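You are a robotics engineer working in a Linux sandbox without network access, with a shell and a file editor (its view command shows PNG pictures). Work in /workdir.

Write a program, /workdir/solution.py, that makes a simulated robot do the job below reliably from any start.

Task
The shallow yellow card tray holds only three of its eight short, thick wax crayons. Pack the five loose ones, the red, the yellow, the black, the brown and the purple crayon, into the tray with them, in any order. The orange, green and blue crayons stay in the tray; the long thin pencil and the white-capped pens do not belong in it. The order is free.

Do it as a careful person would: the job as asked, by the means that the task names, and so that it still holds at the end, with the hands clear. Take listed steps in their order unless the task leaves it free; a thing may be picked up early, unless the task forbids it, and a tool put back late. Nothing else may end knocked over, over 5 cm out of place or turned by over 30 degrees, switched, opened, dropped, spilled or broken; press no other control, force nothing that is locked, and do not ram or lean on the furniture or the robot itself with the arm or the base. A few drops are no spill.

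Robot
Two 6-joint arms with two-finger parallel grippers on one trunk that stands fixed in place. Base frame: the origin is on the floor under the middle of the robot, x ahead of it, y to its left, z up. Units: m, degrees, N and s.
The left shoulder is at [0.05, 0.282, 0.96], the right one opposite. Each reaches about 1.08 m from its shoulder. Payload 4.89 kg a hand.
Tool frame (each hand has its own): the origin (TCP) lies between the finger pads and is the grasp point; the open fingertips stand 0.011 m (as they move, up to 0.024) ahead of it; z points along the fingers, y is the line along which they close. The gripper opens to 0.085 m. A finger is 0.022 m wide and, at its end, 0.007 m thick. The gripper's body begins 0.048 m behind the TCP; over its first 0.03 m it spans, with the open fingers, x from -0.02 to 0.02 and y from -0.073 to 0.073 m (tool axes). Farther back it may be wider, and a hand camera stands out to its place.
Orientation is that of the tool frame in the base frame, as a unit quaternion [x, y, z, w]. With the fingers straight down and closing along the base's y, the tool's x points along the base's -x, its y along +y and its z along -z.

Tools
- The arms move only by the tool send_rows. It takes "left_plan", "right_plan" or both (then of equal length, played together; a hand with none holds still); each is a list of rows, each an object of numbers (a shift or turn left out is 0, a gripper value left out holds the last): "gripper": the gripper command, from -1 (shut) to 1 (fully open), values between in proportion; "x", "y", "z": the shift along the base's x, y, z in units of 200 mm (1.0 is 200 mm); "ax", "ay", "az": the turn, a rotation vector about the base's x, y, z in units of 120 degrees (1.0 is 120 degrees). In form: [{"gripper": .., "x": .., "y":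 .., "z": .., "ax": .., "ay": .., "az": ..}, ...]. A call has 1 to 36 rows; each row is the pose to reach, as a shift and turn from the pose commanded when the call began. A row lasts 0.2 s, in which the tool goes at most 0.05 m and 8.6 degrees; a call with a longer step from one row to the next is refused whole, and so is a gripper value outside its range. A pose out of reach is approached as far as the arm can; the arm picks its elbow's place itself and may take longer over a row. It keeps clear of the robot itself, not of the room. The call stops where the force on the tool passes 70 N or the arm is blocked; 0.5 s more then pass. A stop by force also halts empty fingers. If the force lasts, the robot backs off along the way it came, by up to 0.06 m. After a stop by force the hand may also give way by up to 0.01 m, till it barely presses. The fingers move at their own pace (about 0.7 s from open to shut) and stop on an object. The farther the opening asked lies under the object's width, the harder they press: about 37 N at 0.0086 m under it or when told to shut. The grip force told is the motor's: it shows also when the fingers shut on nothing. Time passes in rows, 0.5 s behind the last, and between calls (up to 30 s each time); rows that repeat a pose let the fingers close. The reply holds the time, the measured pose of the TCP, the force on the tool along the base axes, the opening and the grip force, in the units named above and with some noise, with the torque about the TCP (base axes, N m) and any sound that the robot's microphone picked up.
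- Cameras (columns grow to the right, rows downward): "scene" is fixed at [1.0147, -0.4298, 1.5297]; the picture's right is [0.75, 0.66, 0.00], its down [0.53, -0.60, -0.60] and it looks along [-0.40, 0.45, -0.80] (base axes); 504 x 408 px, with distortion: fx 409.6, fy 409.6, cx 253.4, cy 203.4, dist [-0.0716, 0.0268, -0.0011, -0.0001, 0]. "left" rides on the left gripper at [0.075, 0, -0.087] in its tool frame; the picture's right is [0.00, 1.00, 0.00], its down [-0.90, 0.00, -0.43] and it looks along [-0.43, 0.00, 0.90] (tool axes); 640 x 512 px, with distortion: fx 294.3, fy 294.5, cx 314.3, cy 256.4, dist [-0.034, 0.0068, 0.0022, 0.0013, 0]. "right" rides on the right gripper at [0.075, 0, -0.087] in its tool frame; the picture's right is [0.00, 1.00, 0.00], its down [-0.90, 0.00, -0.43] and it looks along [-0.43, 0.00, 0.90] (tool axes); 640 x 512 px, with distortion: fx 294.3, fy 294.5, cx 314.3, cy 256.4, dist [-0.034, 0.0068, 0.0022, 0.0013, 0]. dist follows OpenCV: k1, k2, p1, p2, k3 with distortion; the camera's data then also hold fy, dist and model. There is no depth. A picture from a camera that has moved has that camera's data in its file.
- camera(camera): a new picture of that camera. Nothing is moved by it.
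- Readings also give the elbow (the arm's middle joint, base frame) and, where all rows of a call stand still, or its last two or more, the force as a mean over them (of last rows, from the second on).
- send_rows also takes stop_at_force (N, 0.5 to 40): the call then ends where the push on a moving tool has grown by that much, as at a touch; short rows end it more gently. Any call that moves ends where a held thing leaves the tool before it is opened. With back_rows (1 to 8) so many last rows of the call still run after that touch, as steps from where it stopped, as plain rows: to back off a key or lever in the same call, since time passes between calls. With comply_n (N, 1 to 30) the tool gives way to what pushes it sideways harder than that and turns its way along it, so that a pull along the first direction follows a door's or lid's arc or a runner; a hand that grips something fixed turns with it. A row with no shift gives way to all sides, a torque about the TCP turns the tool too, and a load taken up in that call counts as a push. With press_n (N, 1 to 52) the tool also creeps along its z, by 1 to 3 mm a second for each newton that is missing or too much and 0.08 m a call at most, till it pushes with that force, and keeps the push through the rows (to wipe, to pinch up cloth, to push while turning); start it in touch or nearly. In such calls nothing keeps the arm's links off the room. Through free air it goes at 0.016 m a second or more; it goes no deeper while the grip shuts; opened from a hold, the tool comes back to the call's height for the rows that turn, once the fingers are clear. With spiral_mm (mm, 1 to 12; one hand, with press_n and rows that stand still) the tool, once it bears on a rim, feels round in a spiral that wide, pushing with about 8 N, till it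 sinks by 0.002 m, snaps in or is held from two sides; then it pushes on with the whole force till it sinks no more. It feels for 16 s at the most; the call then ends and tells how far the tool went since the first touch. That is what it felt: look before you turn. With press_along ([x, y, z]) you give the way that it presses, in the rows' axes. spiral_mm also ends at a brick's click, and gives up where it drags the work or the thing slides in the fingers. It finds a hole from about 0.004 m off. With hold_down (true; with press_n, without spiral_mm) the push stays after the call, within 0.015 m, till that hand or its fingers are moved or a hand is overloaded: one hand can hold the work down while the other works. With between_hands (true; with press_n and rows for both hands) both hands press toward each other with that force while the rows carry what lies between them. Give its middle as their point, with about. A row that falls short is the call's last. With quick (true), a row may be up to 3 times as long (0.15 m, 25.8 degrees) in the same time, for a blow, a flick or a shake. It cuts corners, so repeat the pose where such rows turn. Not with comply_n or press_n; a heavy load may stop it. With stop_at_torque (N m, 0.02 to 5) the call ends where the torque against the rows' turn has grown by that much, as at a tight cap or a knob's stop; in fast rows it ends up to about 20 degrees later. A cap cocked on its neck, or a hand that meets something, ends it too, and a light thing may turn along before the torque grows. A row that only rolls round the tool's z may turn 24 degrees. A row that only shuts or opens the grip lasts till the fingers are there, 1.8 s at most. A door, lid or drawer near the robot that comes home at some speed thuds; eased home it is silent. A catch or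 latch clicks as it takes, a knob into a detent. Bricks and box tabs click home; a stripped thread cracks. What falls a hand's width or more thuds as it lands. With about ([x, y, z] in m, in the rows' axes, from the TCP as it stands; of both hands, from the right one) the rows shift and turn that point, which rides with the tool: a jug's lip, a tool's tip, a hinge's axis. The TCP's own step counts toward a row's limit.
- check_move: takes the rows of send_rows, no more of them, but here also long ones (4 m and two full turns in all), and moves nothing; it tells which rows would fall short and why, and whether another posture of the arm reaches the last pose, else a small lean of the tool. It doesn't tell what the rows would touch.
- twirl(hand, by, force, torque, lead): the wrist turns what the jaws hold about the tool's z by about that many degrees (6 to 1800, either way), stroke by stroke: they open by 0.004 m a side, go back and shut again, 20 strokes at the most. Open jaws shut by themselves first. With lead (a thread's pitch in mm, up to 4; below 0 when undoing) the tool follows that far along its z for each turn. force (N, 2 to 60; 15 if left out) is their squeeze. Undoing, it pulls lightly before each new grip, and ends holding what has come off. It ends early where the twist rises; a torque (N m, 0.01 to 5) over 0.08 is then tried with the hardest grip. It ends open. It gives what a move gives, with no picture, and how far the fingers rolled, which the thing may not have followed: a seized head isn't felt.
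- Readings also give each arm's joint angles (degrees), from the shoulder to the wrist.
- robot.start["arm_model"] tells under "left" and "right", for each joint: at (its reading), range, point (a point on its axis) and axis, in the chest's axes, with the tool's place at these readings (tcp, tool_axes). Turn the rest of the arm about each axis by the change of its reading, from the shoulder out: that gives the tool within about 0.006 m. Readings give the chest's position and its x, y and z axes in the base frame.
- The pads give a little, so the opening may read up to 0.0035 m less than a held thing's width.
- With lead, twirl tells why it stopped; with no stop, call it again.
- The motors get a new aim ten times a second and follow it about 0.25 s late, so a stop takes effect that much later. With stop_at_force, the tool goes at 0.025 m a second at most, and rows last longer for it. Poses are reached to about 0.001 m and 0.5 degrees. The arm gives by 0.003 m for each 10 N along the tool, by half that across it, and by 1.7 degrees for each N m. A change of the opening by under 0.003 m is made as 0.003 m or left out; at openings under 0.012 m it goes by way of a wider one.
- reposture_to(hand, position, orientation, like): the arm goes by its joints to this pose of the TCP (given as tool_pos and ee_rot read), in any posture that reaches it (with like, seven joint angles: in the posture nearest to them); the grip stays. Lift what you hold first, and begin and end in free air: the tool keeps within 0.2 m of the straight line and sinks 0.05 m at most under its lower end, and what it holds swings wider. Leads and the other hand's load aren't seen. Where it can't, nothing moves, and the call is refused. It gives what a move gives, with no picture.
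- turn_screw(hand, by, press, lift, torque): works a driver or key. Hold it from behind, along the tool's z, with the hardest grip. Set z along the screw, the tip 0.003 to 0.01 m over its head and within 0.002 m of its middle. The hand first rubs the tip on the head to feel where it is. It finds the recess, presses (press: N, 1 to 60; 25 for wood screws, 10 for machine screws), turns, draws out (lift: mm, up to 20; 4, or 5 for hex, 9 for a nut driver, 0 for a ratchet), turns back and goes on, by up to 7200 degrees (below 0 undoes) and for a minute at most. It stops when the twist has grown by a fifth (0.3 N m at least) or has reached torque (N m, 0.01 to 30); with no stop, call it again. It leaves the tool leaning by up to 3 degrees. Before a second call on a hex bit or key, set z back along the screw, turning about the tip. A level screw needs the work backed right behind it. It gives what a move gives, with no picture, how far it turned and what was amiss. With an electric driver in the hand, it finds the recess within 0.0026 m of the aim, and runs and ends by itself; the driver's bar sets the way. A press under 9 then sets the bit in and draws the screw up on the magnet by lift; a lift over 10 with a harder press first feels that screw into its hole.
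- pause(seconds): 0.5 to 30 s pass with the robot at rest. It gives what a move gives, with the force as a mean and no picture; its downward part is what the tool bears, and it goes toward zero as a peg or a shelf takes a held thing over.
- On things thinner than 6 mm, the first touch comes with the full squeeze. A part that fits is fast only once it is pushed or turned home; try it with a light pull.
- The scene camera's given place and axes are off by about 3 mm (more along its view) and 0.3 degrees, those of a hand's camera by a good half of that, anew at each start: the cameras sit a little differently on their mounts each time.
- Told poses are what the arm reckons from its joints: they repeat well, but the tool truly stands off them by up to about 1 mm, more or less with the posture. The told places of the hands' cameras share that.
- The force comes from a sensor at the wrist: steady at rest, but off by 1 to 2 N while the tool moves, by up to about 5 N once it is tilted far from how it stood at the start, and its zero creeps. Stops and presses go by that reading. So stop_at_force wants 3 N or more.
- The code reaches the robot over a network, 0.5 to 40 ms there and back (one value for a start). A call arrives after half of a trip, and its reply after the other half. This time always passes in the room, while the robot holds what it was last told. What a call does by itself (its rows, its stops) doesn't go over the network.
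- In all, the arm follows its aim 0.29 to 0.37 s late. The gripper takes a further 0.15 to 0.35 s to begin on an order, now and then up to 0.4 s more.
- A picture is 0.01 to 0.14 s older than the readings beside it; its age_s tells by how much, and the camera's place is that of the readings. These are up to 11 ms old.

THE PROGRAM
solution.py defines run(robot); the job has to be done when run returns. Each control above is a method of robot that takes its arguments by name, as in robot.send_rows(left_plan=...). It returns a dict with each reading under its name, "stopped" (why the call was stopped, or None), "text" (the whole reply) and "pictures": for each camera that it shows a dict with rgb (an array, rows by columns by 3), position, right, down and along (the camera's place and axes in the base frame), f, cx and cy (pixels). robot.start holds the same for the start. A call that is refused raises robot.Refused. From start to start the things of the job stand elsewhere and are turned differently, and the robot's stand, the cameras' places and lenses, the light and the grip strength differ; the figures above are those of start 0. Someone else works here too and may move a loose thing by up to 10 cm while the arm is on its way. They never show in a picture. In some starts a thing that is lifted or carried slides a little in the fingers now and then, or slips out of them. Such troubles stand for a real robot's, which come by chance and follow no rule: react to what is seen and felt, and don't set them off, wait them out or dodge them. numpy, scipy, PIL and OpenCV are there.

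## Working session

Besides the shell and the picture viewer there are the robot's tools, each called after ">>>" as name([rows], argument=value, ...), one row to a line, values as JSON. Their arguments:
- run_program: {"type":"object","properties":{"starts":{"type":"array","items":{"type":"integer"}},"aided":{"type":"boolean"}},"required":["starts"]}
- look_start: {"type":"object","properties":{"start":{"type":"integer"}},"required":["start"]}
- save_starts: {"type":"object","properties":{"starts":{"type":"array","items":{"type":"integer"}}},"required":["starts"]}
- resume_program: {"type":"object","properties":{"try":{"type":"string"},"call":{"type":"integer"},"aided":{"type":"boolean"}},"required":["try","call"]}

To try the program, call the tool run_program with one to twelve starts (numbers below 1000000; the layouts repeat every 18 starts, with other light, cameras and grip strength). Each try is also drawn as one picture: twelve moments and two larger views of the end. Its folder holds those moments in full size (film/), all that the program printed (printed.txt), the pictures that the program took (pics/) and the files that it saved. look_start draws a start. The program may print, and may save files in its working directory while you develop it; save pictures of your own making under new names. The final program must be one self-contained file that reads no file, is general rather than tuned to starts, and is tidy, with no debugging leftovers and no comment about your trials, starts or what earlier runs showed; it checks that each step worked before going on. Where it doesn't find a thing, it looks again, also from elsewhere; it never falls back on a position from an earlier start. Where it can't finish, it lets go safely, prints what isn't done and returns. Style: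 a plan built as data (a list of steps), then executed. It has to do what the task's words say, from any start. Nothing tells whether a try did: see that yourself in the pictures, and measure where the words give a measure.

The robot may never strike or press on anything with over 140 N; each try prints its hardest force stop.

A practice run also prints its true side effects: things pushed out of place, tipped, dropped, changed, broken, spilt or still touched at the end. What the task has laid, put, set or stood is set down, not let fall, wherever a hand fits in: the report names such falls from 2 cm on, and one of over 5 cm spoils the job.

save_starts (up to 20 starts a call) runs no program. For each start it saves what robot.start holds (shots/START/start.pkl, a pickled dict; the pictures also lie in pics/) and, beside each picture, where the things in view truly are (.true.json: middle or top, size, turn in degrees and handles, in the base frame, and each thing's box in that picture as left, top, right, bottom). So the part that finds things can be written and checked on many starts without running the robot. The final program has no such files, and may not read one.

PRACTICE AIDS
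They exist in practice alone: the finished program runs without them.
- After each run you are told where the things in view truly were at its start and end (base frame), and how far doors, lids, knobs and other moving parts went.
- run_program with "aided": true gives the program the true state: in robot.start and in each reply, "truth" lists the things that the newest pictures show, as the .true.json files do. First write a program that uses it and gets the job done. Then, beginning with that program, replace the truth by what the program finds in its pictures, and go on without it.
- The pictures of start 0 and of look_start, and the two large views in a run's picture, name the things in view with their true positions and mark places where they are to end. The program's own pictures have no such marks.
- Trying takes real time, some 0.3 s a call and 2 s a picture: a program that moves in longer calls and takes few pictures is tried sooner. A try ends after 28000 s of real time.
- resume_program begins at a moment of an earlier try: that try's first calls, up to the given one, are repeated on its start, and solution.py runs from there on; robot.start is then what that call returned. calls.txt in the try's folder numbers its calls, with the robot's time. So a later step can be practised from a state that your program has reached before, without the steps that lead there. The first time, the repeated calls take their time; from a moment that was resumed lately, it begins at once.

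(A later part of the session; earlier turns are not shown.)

View /workdir/dev/m_scene0.jpg

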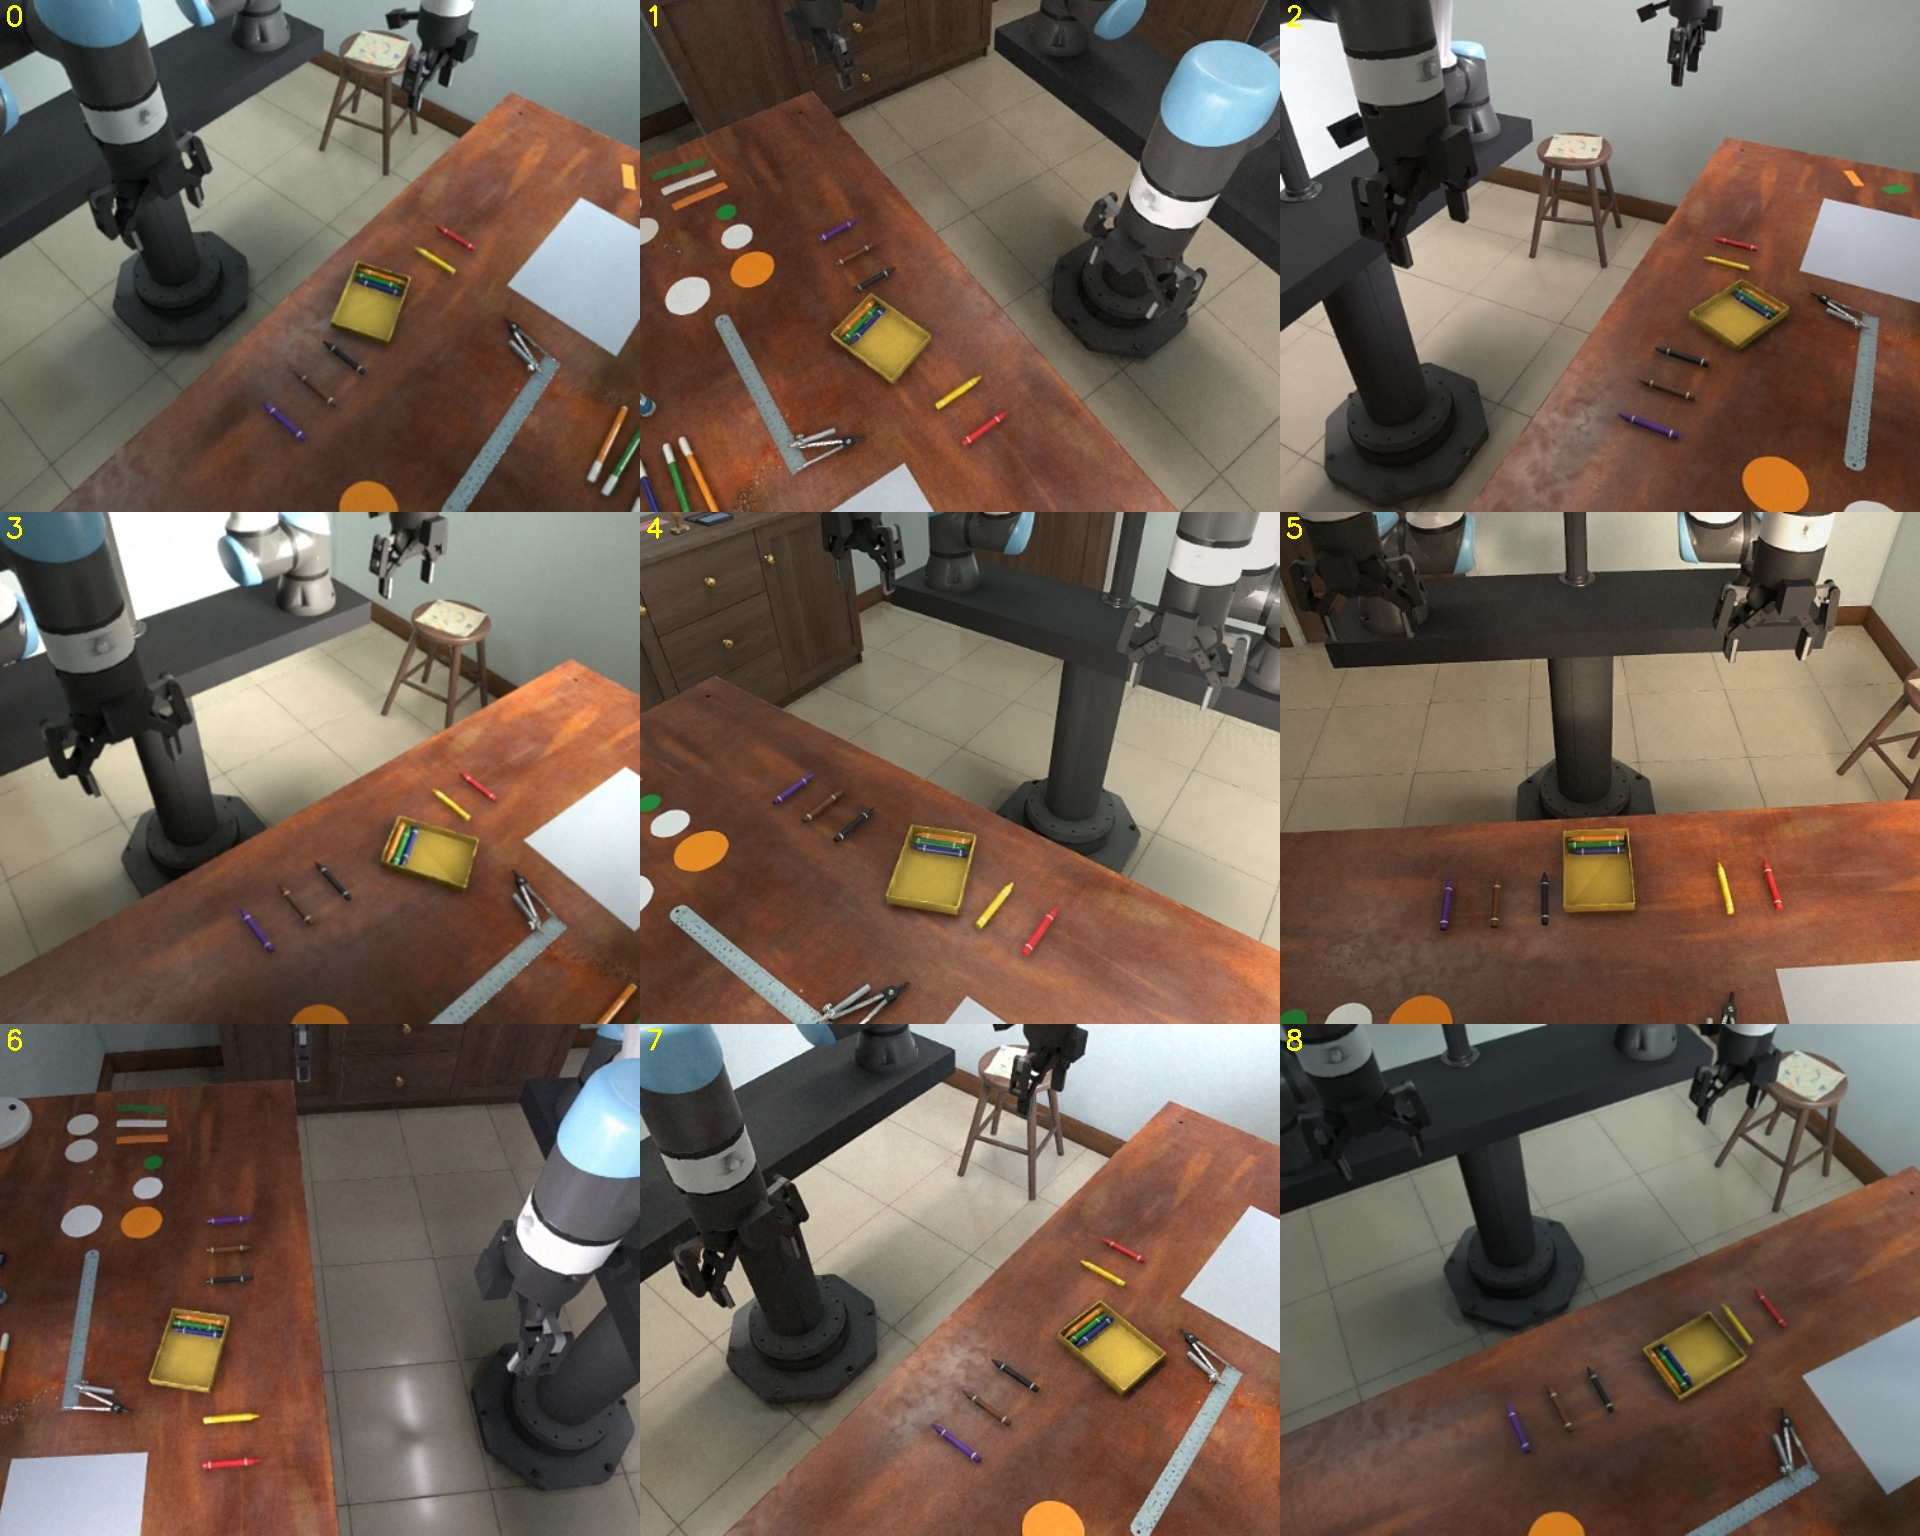

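View /workdir/dev/m_left0.jpg

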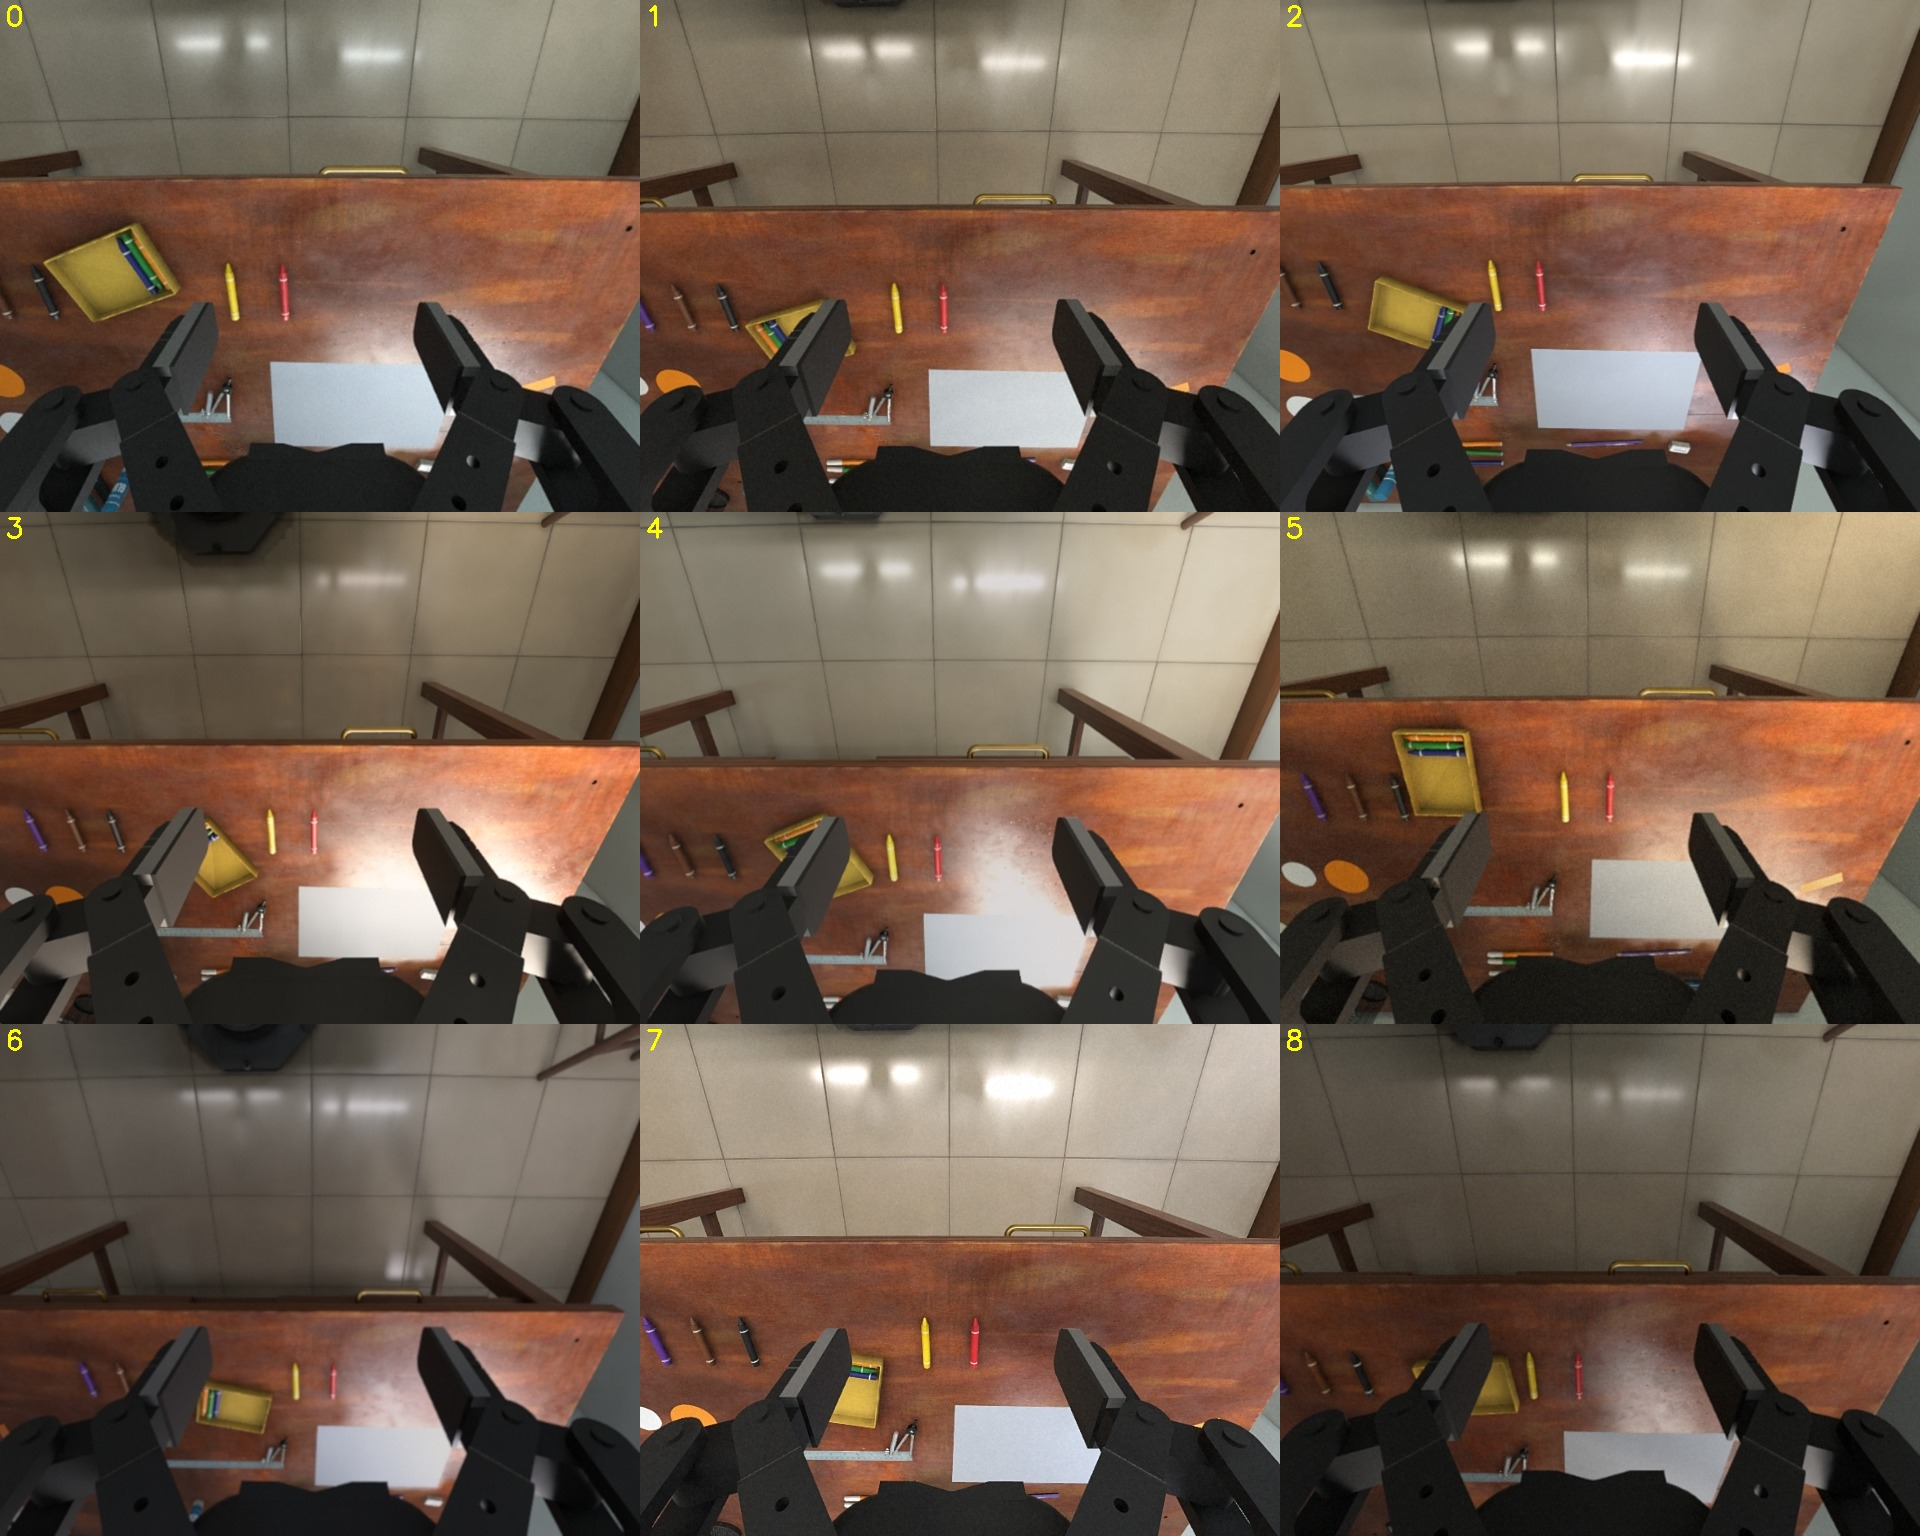

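View /workdir/dev/m_scene1.jpg

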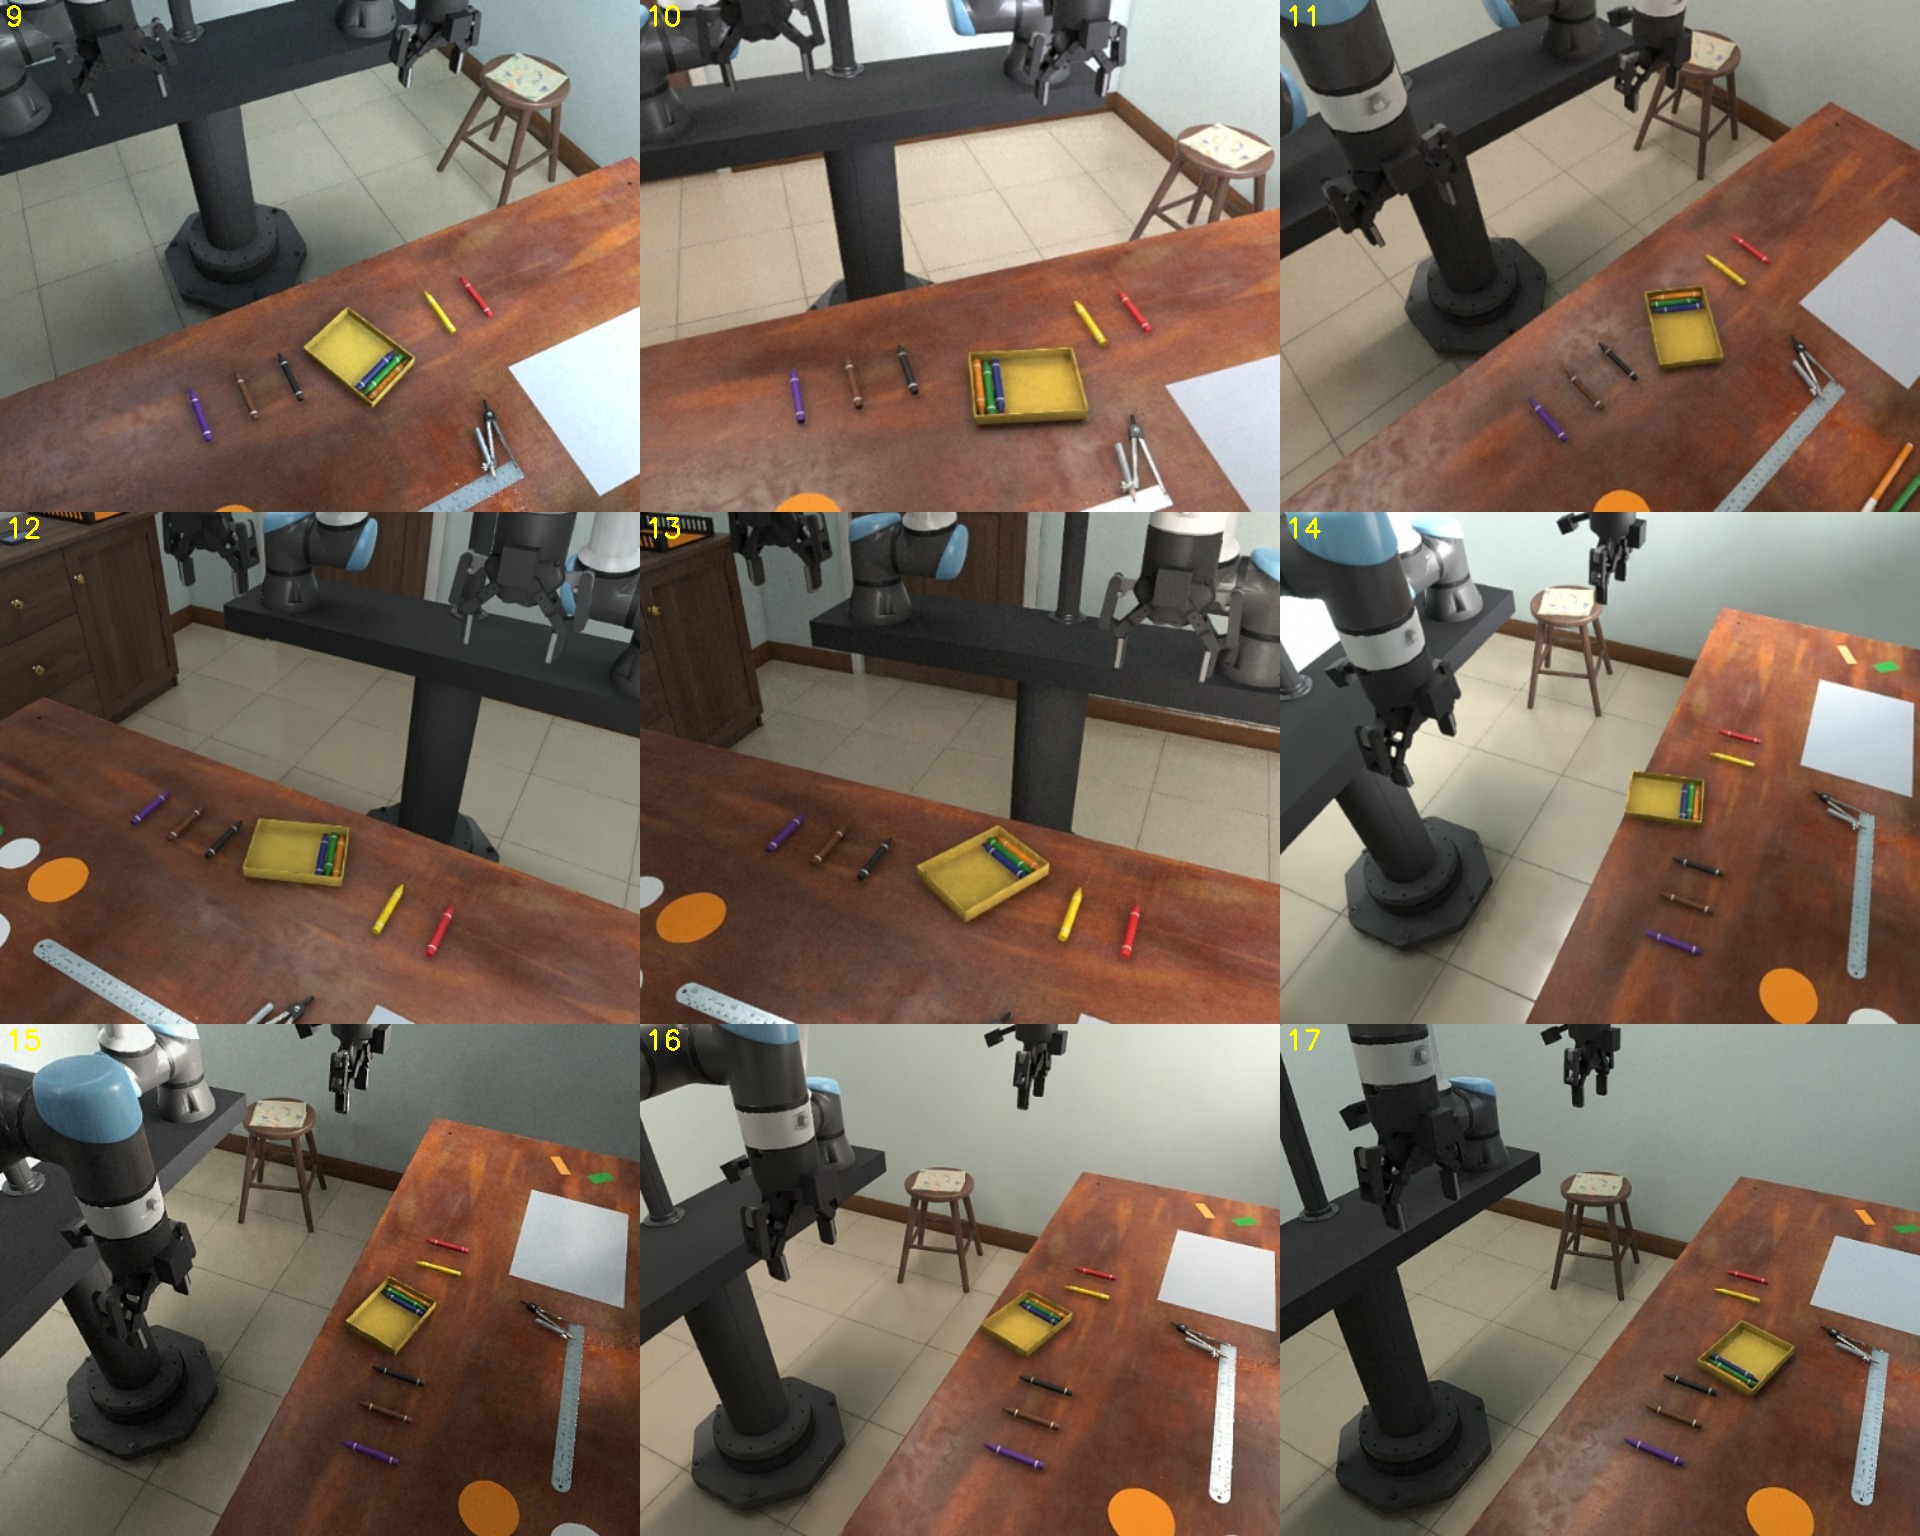

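```bash
cd /workdir; python3 -c "
import json,pickle,numpy as np
for i in range(18):
    cr={};tr=None
    for c in ['scene','left','right']:
        t=json.load(open(f'shots/{i}/pics/000_{c}.true.json'))['things']
        for o in t:
            if o['name']=='wax crayon': cr[tuple(o['centre'])]=o
            if o['name']=='crayon tray inside': tr=o
    a=np.radians(tr['yaw']);u=np.array([np.cos(a),np.sin(a)]);v=np.array([-u[1],u[0]]);c0=np.array(tr['top'][:2])
    gaps=[];ins=[]
    for k,o in cr.items():
        p=np.array(k[:2])
        if k[2]<0.766:
            pts=p+np.linspace(-.043,.043,87)[:,None]*np.array([1,0])
            d=np.maximum(np.abs(np.c_[(pts-c0)@u,(pts-c0)@v])-[.0675,.05],0)
            g=np.hypot(*d.T)-.005
            gaps.append((round(g.min()*1000),round(g[32:55].min()*1000)))
        else: ins.append((round((p-c0)@u*1000,1),round((p-c0)@v*1000,1)))
    print(i,tr['yaw'],sorted(gaps)[:2],sorted(ins))
"; python3 - <<'E'
import pickle,cv2,numpy as np
s=pickle.load(open('/workdir/shots/5/start.pkl','rb'))
im=s['pictures']['left']['rgb'][190:330,0:360,::-1]
s=pickle.load(open('/workdir/shots/0/start.pkl','rb'))
im2=s['pictures']['left']['rgb'][200:340,0:360,::-1]
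cv2.imwrite('/workdir/dev/z.png',cv2.resize(np.vstack([im,im2]),None,fx=4,fy=4,interpolation=cv2.INTER_CUBIC))
E
```

```text
0 -70.0 [(26, 37), (64, 64)] [(np.float64(-57.6), np.float64(-0.3)), (np.float64(-45.9), np.float64(-0.3)), (np.float64(-34.2), np.float64(-0.3))]
1 108.0 [(23, 26), (75, 84)] [(np.float64(-57.9), np.float64(-0.1))]
2 -115.0 [(45, 53), (49, 63)] [(np.float64(-58.2), np.float64(-0.6)), (np.float64(-45.6), np.float64(0.8)), (np.float64(-34.0), np.float64(-0.4))]
3 31.0 [(43, 59), (71, 72)] [(np.float64(-58.3), np.float64(0.0)), (np.float64(-46.1), np.float64(0.9)), (np.float64(-34.1), np.float64(-0.5))]
4 24.0 [(28, 38), (76, 81)] [(np.float64(-58.2), np.float64(-0.4)), (np.float64(-46.1), np.float64(-0.3)), (np.float64(-34.0), np.float64(-0.2))]
5 -1.0 [(22, 22), (92, 92)] [(np.float64(-58.0), np.float64(-0.0)), (np.float64(-46.0), np.float64(0.2)), (np.float64(-34.0), np.float64(-0.6))]
6 76.0 [(41, 47), (65, 73)] []
7 -11.0 [(59, 62), (85, 91)] [(np.float64(-57.9), np.float64(-1.1)), (np.float64(-45.9), np.float64(0.2)), (np.float64(-33.5), np.float64(-0.4))]
8 95.0 [(22, 25), (86, 87)] [(np.float64(-58.2), np.float64(0.1)), (np.float64(-46.2), np.float64(0.0)), (np.float64(-34.1), np.float64(-0.0))]
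9 -159.0 [(31, 35), (79, 90)] []
10 75.0 [(44, 55), (65, 73)] [(np.float64(-57.7), np.float64(-1.0)), (np.float64(-46.6), np.float64(-0.1)), (np.float64(-33.9), np.float64(-0.8))]
11 -35.0 [(36, 52), (56, 56)] [(np.float64(-58.2), np.float64(-0.5)), (np.float64(-45.8), np.float64(0.9)), (np.float64(-33.8), np.float64(-0.5))]
12 -69.0 [(23, 34), (66, 66)] [(np.float64(-57.9), np.float64(-0.3)), (np.float64(-45.9), np.float64(0.5)), (np.float64(-33.6), np.float64(-1.0))]
13 -30.0 [(42, 57), (57, 57)] [(np.float64(-57.8), np.float64(0.1)), (np.float64(-46.1), np.float64(-0.1)), (np.float64(-34.5), np.float64(-0.3))]
14 -168.0 [(68, 74), (77, 81)] [(np.float64(-58.2), np.float64(0.1)), (np.float64(-45.9), np.float64(0.6)), (np.float64(-33.7), np.float64(0.0))]
15 -106.0 [(30, 31), (69, 78)] [(np.float64(-58.0), np.float64(-1.0)), (np.float64(-45.9), np.float64(0.4)), (np.float64(-34.2), np.float64(-0.4))]
16 -108.0 [(41, 53), (65, 75)] [(np.float64(-57.9), np.float64(0.1)), (np.float64(-45.5), np.float64(1.0)), (np.float64(-33.8), np.float64(0.6))]
17 74.0 [(25, 34), (80, 83)] []
```

View /workdir/dev/z.png

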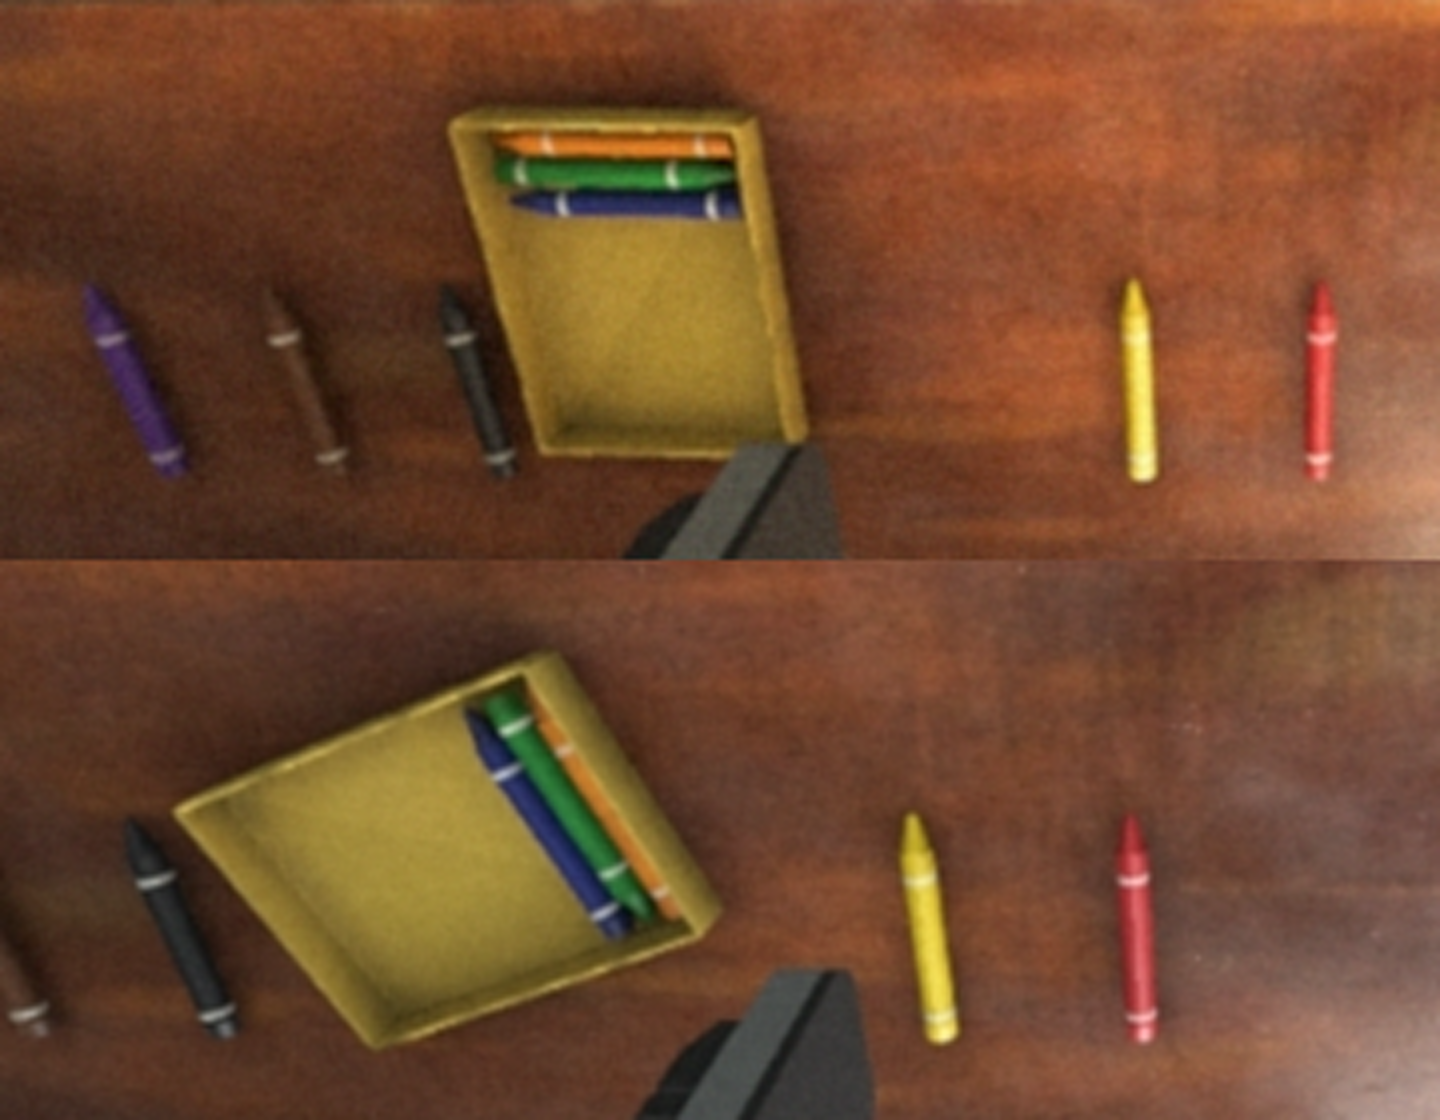

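```bash
cd /workdir; cat > dev/lib0.py <<'E'
import numpy as np, pickle, json
from scipy.spatial.transform import Rotation as Rot
DOWN=Rot.from_quat([0,1,0,0])
def ori(yaw,pitch=0,roll=0):
    return Rot.from_euler('z',yaw,degrees=True)*Rot.from_euler('x',roll,degrees=True)*Rot.from_euler('y',-pitch,degrees=True)*DOWN
class H:
    def __init__(s,robot):
        s.r=robot; s.last=robot.start; s.log=[]
        s.cmd={h:(np.array(s.last[h+'_tool_pos']),Rot.from_quat(s.last[h+'_ee_rot'])) for h in('left','right')}
    def rep(s,h,tag):
        r=s.last;p,R=s.cmd[h]
        e=(Rot.from_quat(r[h+'_ee_rot'])*R.inv()).as_rotvec(degrees=True)
        print(tag,'t',r['t'],'pos',r[h+'_tool_pos'],'err',np.round((r[h+'_tool_pos']-p)*1000,1),np.round(e,2),'F',r[h+'_wrist_force'],'w',r[h+'_width'],r[h+'_grip_force'],r['stopped'],list(r.get('pictures',{})),'elb',r[h+'_joint angles'][3])
    def go(s,h,p=None,R=None,w=None,step=0.03,hold=1,tag='go',**k):
        p0,R0=s.cmd[h]; p=p0 if p is None else np.array(p,float); R=R0 if R is None else R
        rv=(R*R0.inv()).as_rotvec(degrees=True); d=p-p0
        n=int(max(1,np.ceil(np.linalg.norm(d)/step),np.ceil(np.linalg.norm(rv)/7)))
        rows=[]
        for i in list(range(1,n+1))+[n]*hold:
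            f=i/n; row=dict(zip(['x','y','z','ax','ay','az'],map(float,np.r_[d*f/.2,rv*f/120])))
            if w is not None: row['gripper']=w/0.085*2-1
            rows.append(row)
        s.last=s.r.send_rows(**{h+'_plan':rows},**k); s.cmd[h]=(p,R)
        s.rep(h,tag)
        if s.last['stopped']: print(s.last['text']); s.cmd[h]=(np.array(s.last[h+'_tool_pos']),R)
        return s.last
    def pic(s,c,tag):
        r=s.r.camera(camera=c); s.log.append(dict(tag=tag,cam=c,pic=r['pictures'][c],truth=r.get('truth'),state={k:v for k,v in s.last.items() if k not in('pictures','truth')})); return r
    def save(s): pickle.dump(s.log,open('log.pkl','wb'))
def things(r,name):
    t=r['truth']
    if isinstance(t,dict): t=t.get('things',t)
    return [o for o in t if o['name']==name]
E
cat dev/lib0.py > solution.py; cat >> solution.py <<'E'
def run(robot):
    h=H(robot); s=robot.start
    print(type(s['truth']), str(s['truth'])[:300])
    h.go('right',[0.6,-0.35,1.05])
    h.go('left',[0.8,0.2,0.90],ori(0)); print(h.last['text']); print(h.last.keys())
    r=h.pic('left','high'); print(r['text'],r.keys())
    h.go('left',[0.8,0.30,0.83])
    for w in (0.085,0.04,0.025,0.016,0.010):
        h.go('left',w=w,hold=3,tag='grip')
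        h.pic('left',f'open{w}')
        z0=0.76+(0.011 if w>0.08 else 0.022)
        h.go('left',[0.8,0.30,z0+0.006])
        h.go('left',[0.8,0.30,z0-0.006],step=0.001,stop_at_force=3,tag='touch')
        h.last=robot.pause(seconds=0.5); h.rep('left','pause')
        h.go('left',[0.8,0.30,0.81])
    h.go('left',[0.8,0.2,0.81],w=0.03); h.pic('left','pre')
    h.go('left',[0.8,0.2,0.785],step=0.01); h.pic('left','low')
    h.go('left',w=0.005,hold=4,tag='close'); h.pic('left','closed')
    h.go('left',[0.8,0.2,0.82],step=0.01); r=h.pic('left','held'); print(things(r,'wax crayon'))
    tr=things(robot.camera(camera='scene'),'crayon tray inside')[0]; print(tr)
    a=np.radians(tr['yaw']); u=np.array([np.cos(a),np.sin(a),0]); c=np.array(tr['top'])
    p=c+u*-0.012
    h.go('left',[p[0],p[1],0.82],ori(tr['yaw']+90)); r=h.pic('left','over'); print(things(r,'wax crayon'))
    h.go('left',[p[0],p[1],0.805],step=0.01); r=h.pic('left','over2')
    h.go('left',[p[0],p[1],0.7875],step=0.005); r=h.pic('left','down'); print(things(r,'wax crayon'))
    h.go('left',w=0.015,hold=4,tag='open'); r=h.pic('left','opened'); print(things(r,'wax crayon'))
    h.go('left',[p[0],p[1],0.82],step=0.005); r=h.pic('left','up'); print(things(r,'wax crayon'))
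    h.go('left',[p[0],p[1],0.87],w=0.085); r=h.pic('left','up2'); print(things(r,'wax crayon'))
    h.save()
E
```

```text
(no output)
```

>>> run_program(starts=[0], aided=true)

```text
start 0: the program ran to its end; ended at 62 s after 55 calls; force stops 0; side effects: none; picture: runs/002_start0/film.png
truly, at the start (base frame, m): wax crayon middle [0.8, 0.2, 0.765], turned -90.0 degrees; crayon tray inside top [0.771, -0.02, 0.762], turned -70.0 degrees; wax crayon middle [0.8, 0.13, 0.765], turned -90.0 degrees; wax crayon middle [0.8, -0.13, 0.765], turned -90.0 degrees; wax crayon middle [0.8, -0.2, 0.765], turned -90.0 degrees; wax crayon middle [0.8, -0.27, 0.765], turned -90.0 degrees; wax crayon middle [0.751, 0.034, 0.767], turned -70.0 degrees; wax crayon middle [0.755, 0.023, 0.767], turned 110.0 degrees; wax crayon middle [0.759, 0.012, 0.767], turned -70.0 degrees; crayon tray middle [0.771, -0.02, 0.769], turned -70.0 degrees; left table drawer middle [0.856, 0.31, 0.665], slid to 0.0 (shut 0.0, open 0.3); compass head middle [0.981, 0.099, 0.765], turned to 11.8 degrees (shut 0.0, open 48.0)
truly, at the end (base frame, m): wax crayon middle [0.766, -0.009, 0.767], turned -71.0 degrees; crayon tray inside top [0.771, -0.02, 0.762], turned -70.0 degrees; wax crayon middle [0.8, 0.13, 0.765], turned -90.0 degrees; wax crayon middle [0.8, -0.13, 0.765], turned -90.0 degrees; wax crayon middle [0.8, -0.2, 0.765], turned -90.0 degrees; wax crayon middle [0.8, -0.27, 0.765], turned -90.0 degrees; wax crayon middle [0.758, 0.013, 0.767], turned -71.0 degrees; crayon tray middle [0.771, -0.02, 0.769], turned -70.0 degrees; wax crayon middle [0.755, 0.023, 0.767], turned 110.0 degrees; wax crayon middle [0.751, 0.034, 0.767], turned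 -70.0 degrees; compass head middle [0.981, 0.099, 0.765], turned to 11.8 degrees (shut 0.0, open 48.0); short pencil middle [1.025, 0.062, 0.765], turned -15.0 degrees; drawing compass middle [1.013, 0.075, 0.765], turned -90.0 degrees; compass needle leg middle [1.02, 0.096, 0.764], turned to 23.6 degrees (shut 6.0, open 90.0); compass clamp nut middle [1.039, 0.05, 0.765], turned to 0.0 degrees (shut 0.0, open 180.0); steel ruler middle [1.061, -0.066, 0.76], turned -90.0 degrees
truly, parts that move: left table drawer slides from 0 (shut) to 300 (open) mm: 0 at the start, 0 to 0 on the way, 0 at the end; compass head turns from 0 (shut) to 48 (open) degrees: 11.8 at the start, 11.8 to 11.8 on the way, 11.8 at the end; compass needle leg turns from 6 (shut) to 90 (open) degrees: 23.6 at the start, 23.6 to 23.6 on the way, 23.6 at the end; compass clamp nut turns from 0 (shut) to 180 (open) degrees: 0 at the start, 0 to 0 on the way, 0 at the end
]}]
go t 59.5 pos [0.7665, -0.0088, 0.82] err [-0.4 -0.1  0. ] [-0.11 -0.02  0.28] F [-0.1, -0.2, 0.1] w 0.0144 0.1 None [] elb 55.8
[{'name': 'wax crayon', 'centre': [0.766, -0.009, 0.767], 'size': [0.01, 0.01, 0.086], 'yaw': -71.0, 'tilt': 90, 'foot_top_z': [0.762, 0.772]}, {'name': 'wax crayon', 'centre': [0.8, 0.13, 0.765], 'size': [0.01, 0.01, 0.086], 'yaw': -90.0, 'tilt': 90, 'foot_top_z': [0.76, 0.77]}, {'name': 'wax crayon', 'centre': [0.8, -0.13, 0.765], 'size': [0.01, 0.01, 0.086], 'yaw': -90.0, 'tilt': 90, 'foot_top_z': [0.76, 0.77]}, {'name': 'wax crayon', 'centre': [0.8, -0.2, 0.765], 'size': [0.01, 0.01, 0.086], 'yaw': -90.0, 'tilt': 90, 'foot_top_z': [0.76, 0.77]}, {'name': 'wax crayon', 'centre': [0.8, -0.27, 0.765], 'size': [0.01, 0.01, 0.086], 'yaw': -90.0, 'tilt': 90, 'foot_top_z': [0.76, 0.77]}, {'name':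 'wax crayon', 'centre': [0.758, 0.013, 0.767], 'size': [0.01, 0.01, 0.086], 'yaw': -71.0, 'tilt': 90, 'foot_top_z': [0.762, 0.772]}, {'name': 'wax crayon', 'centre': [0.755, 0.023, 0.767], 'size': [0.01, 0.01, 0.086], 'yaw': 110.0, 'tilt': 90, 'foot_top_z': [0.762, 0.772]}, {'name': 'wax crayon', 'centre': [0.751, 0.034, 0.767], 'size': [0.01, 0.01, 0.086], 'yaw': -70.0, 'tilt': 90, 'foot_top_z': [0.762, 0.772]}]
go t 61.5 pos [0.7668, -0.0091, 0.8701] err [-0.1 -0.4  0.1] [0.21 0.15 0.28] F [0.1, -0.1, 0.1] w 0.0849 0.1 None [] elb 52.5
[{'name': 'wax crayon', 'centre': [0.766, -0.009, 0.767], 'size': [0.01, 0.01, 0.086], 'yaw': -71.0, 'tilt': 90, 'foot_top_z': [0.762, 0.772]}, {'name': 'wax crayon', 'centre': [0.8, 0.13, 0.765], 'size': [0.01, 0.01, 0.086], 'yaw': -90.0, 'tilt': 90, 'foot_top_z': [0.76, 0.77]}, {'name': 'wax crayon', 'centre': [0.8, -0.13, 0.765], 'size': [0.01, 0.01, 0.086], 'yaw': -90.0, 'tilt': 90, 'foot_top_z': [0.76, 0.77]}, {'name': 'wax crayon', 'centre': [0.8, -0.2, 0.765], 'size': [0.01, 0.01, 0.086], 'yaw': -90.0, 'tilt': 90, 'foot_top_z': [0.76, 0.77]}, {'name': 'wax crayon', 'centre': [0.8, -0.27, 0.765], 'size': [0.01, 0.01, 0.086], 'yaw': -90.0, 'tilt': 90, 'foot_top_z': [0.76, 0.77]}, {'name': 'wax crayon', 'centre': [0.758, 0.013, 0.767], 'size': [0.01, 0.01, 0.086], 'yaw': -71.0, 'tilt': 90, 'foot_top_z': [0.762, 0.772]}, {'name': 'wax crayon', 'centre': [0.755, 0.023, 0.767], 'size': [0.01, 0.01, 0.086], 'yaw': 110.0, 'tilt': 90, 'foot_top_z': [0.762, 0.772]}, {'name': 'wax crayon', 'centre': [0.751, 0.034, 0.767], 'size': [0.01, 0.01, 0.086], 'yaw': -70.0, 'tilt': 90, 'foot_top_z': [0.762, 0.772]}]
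```

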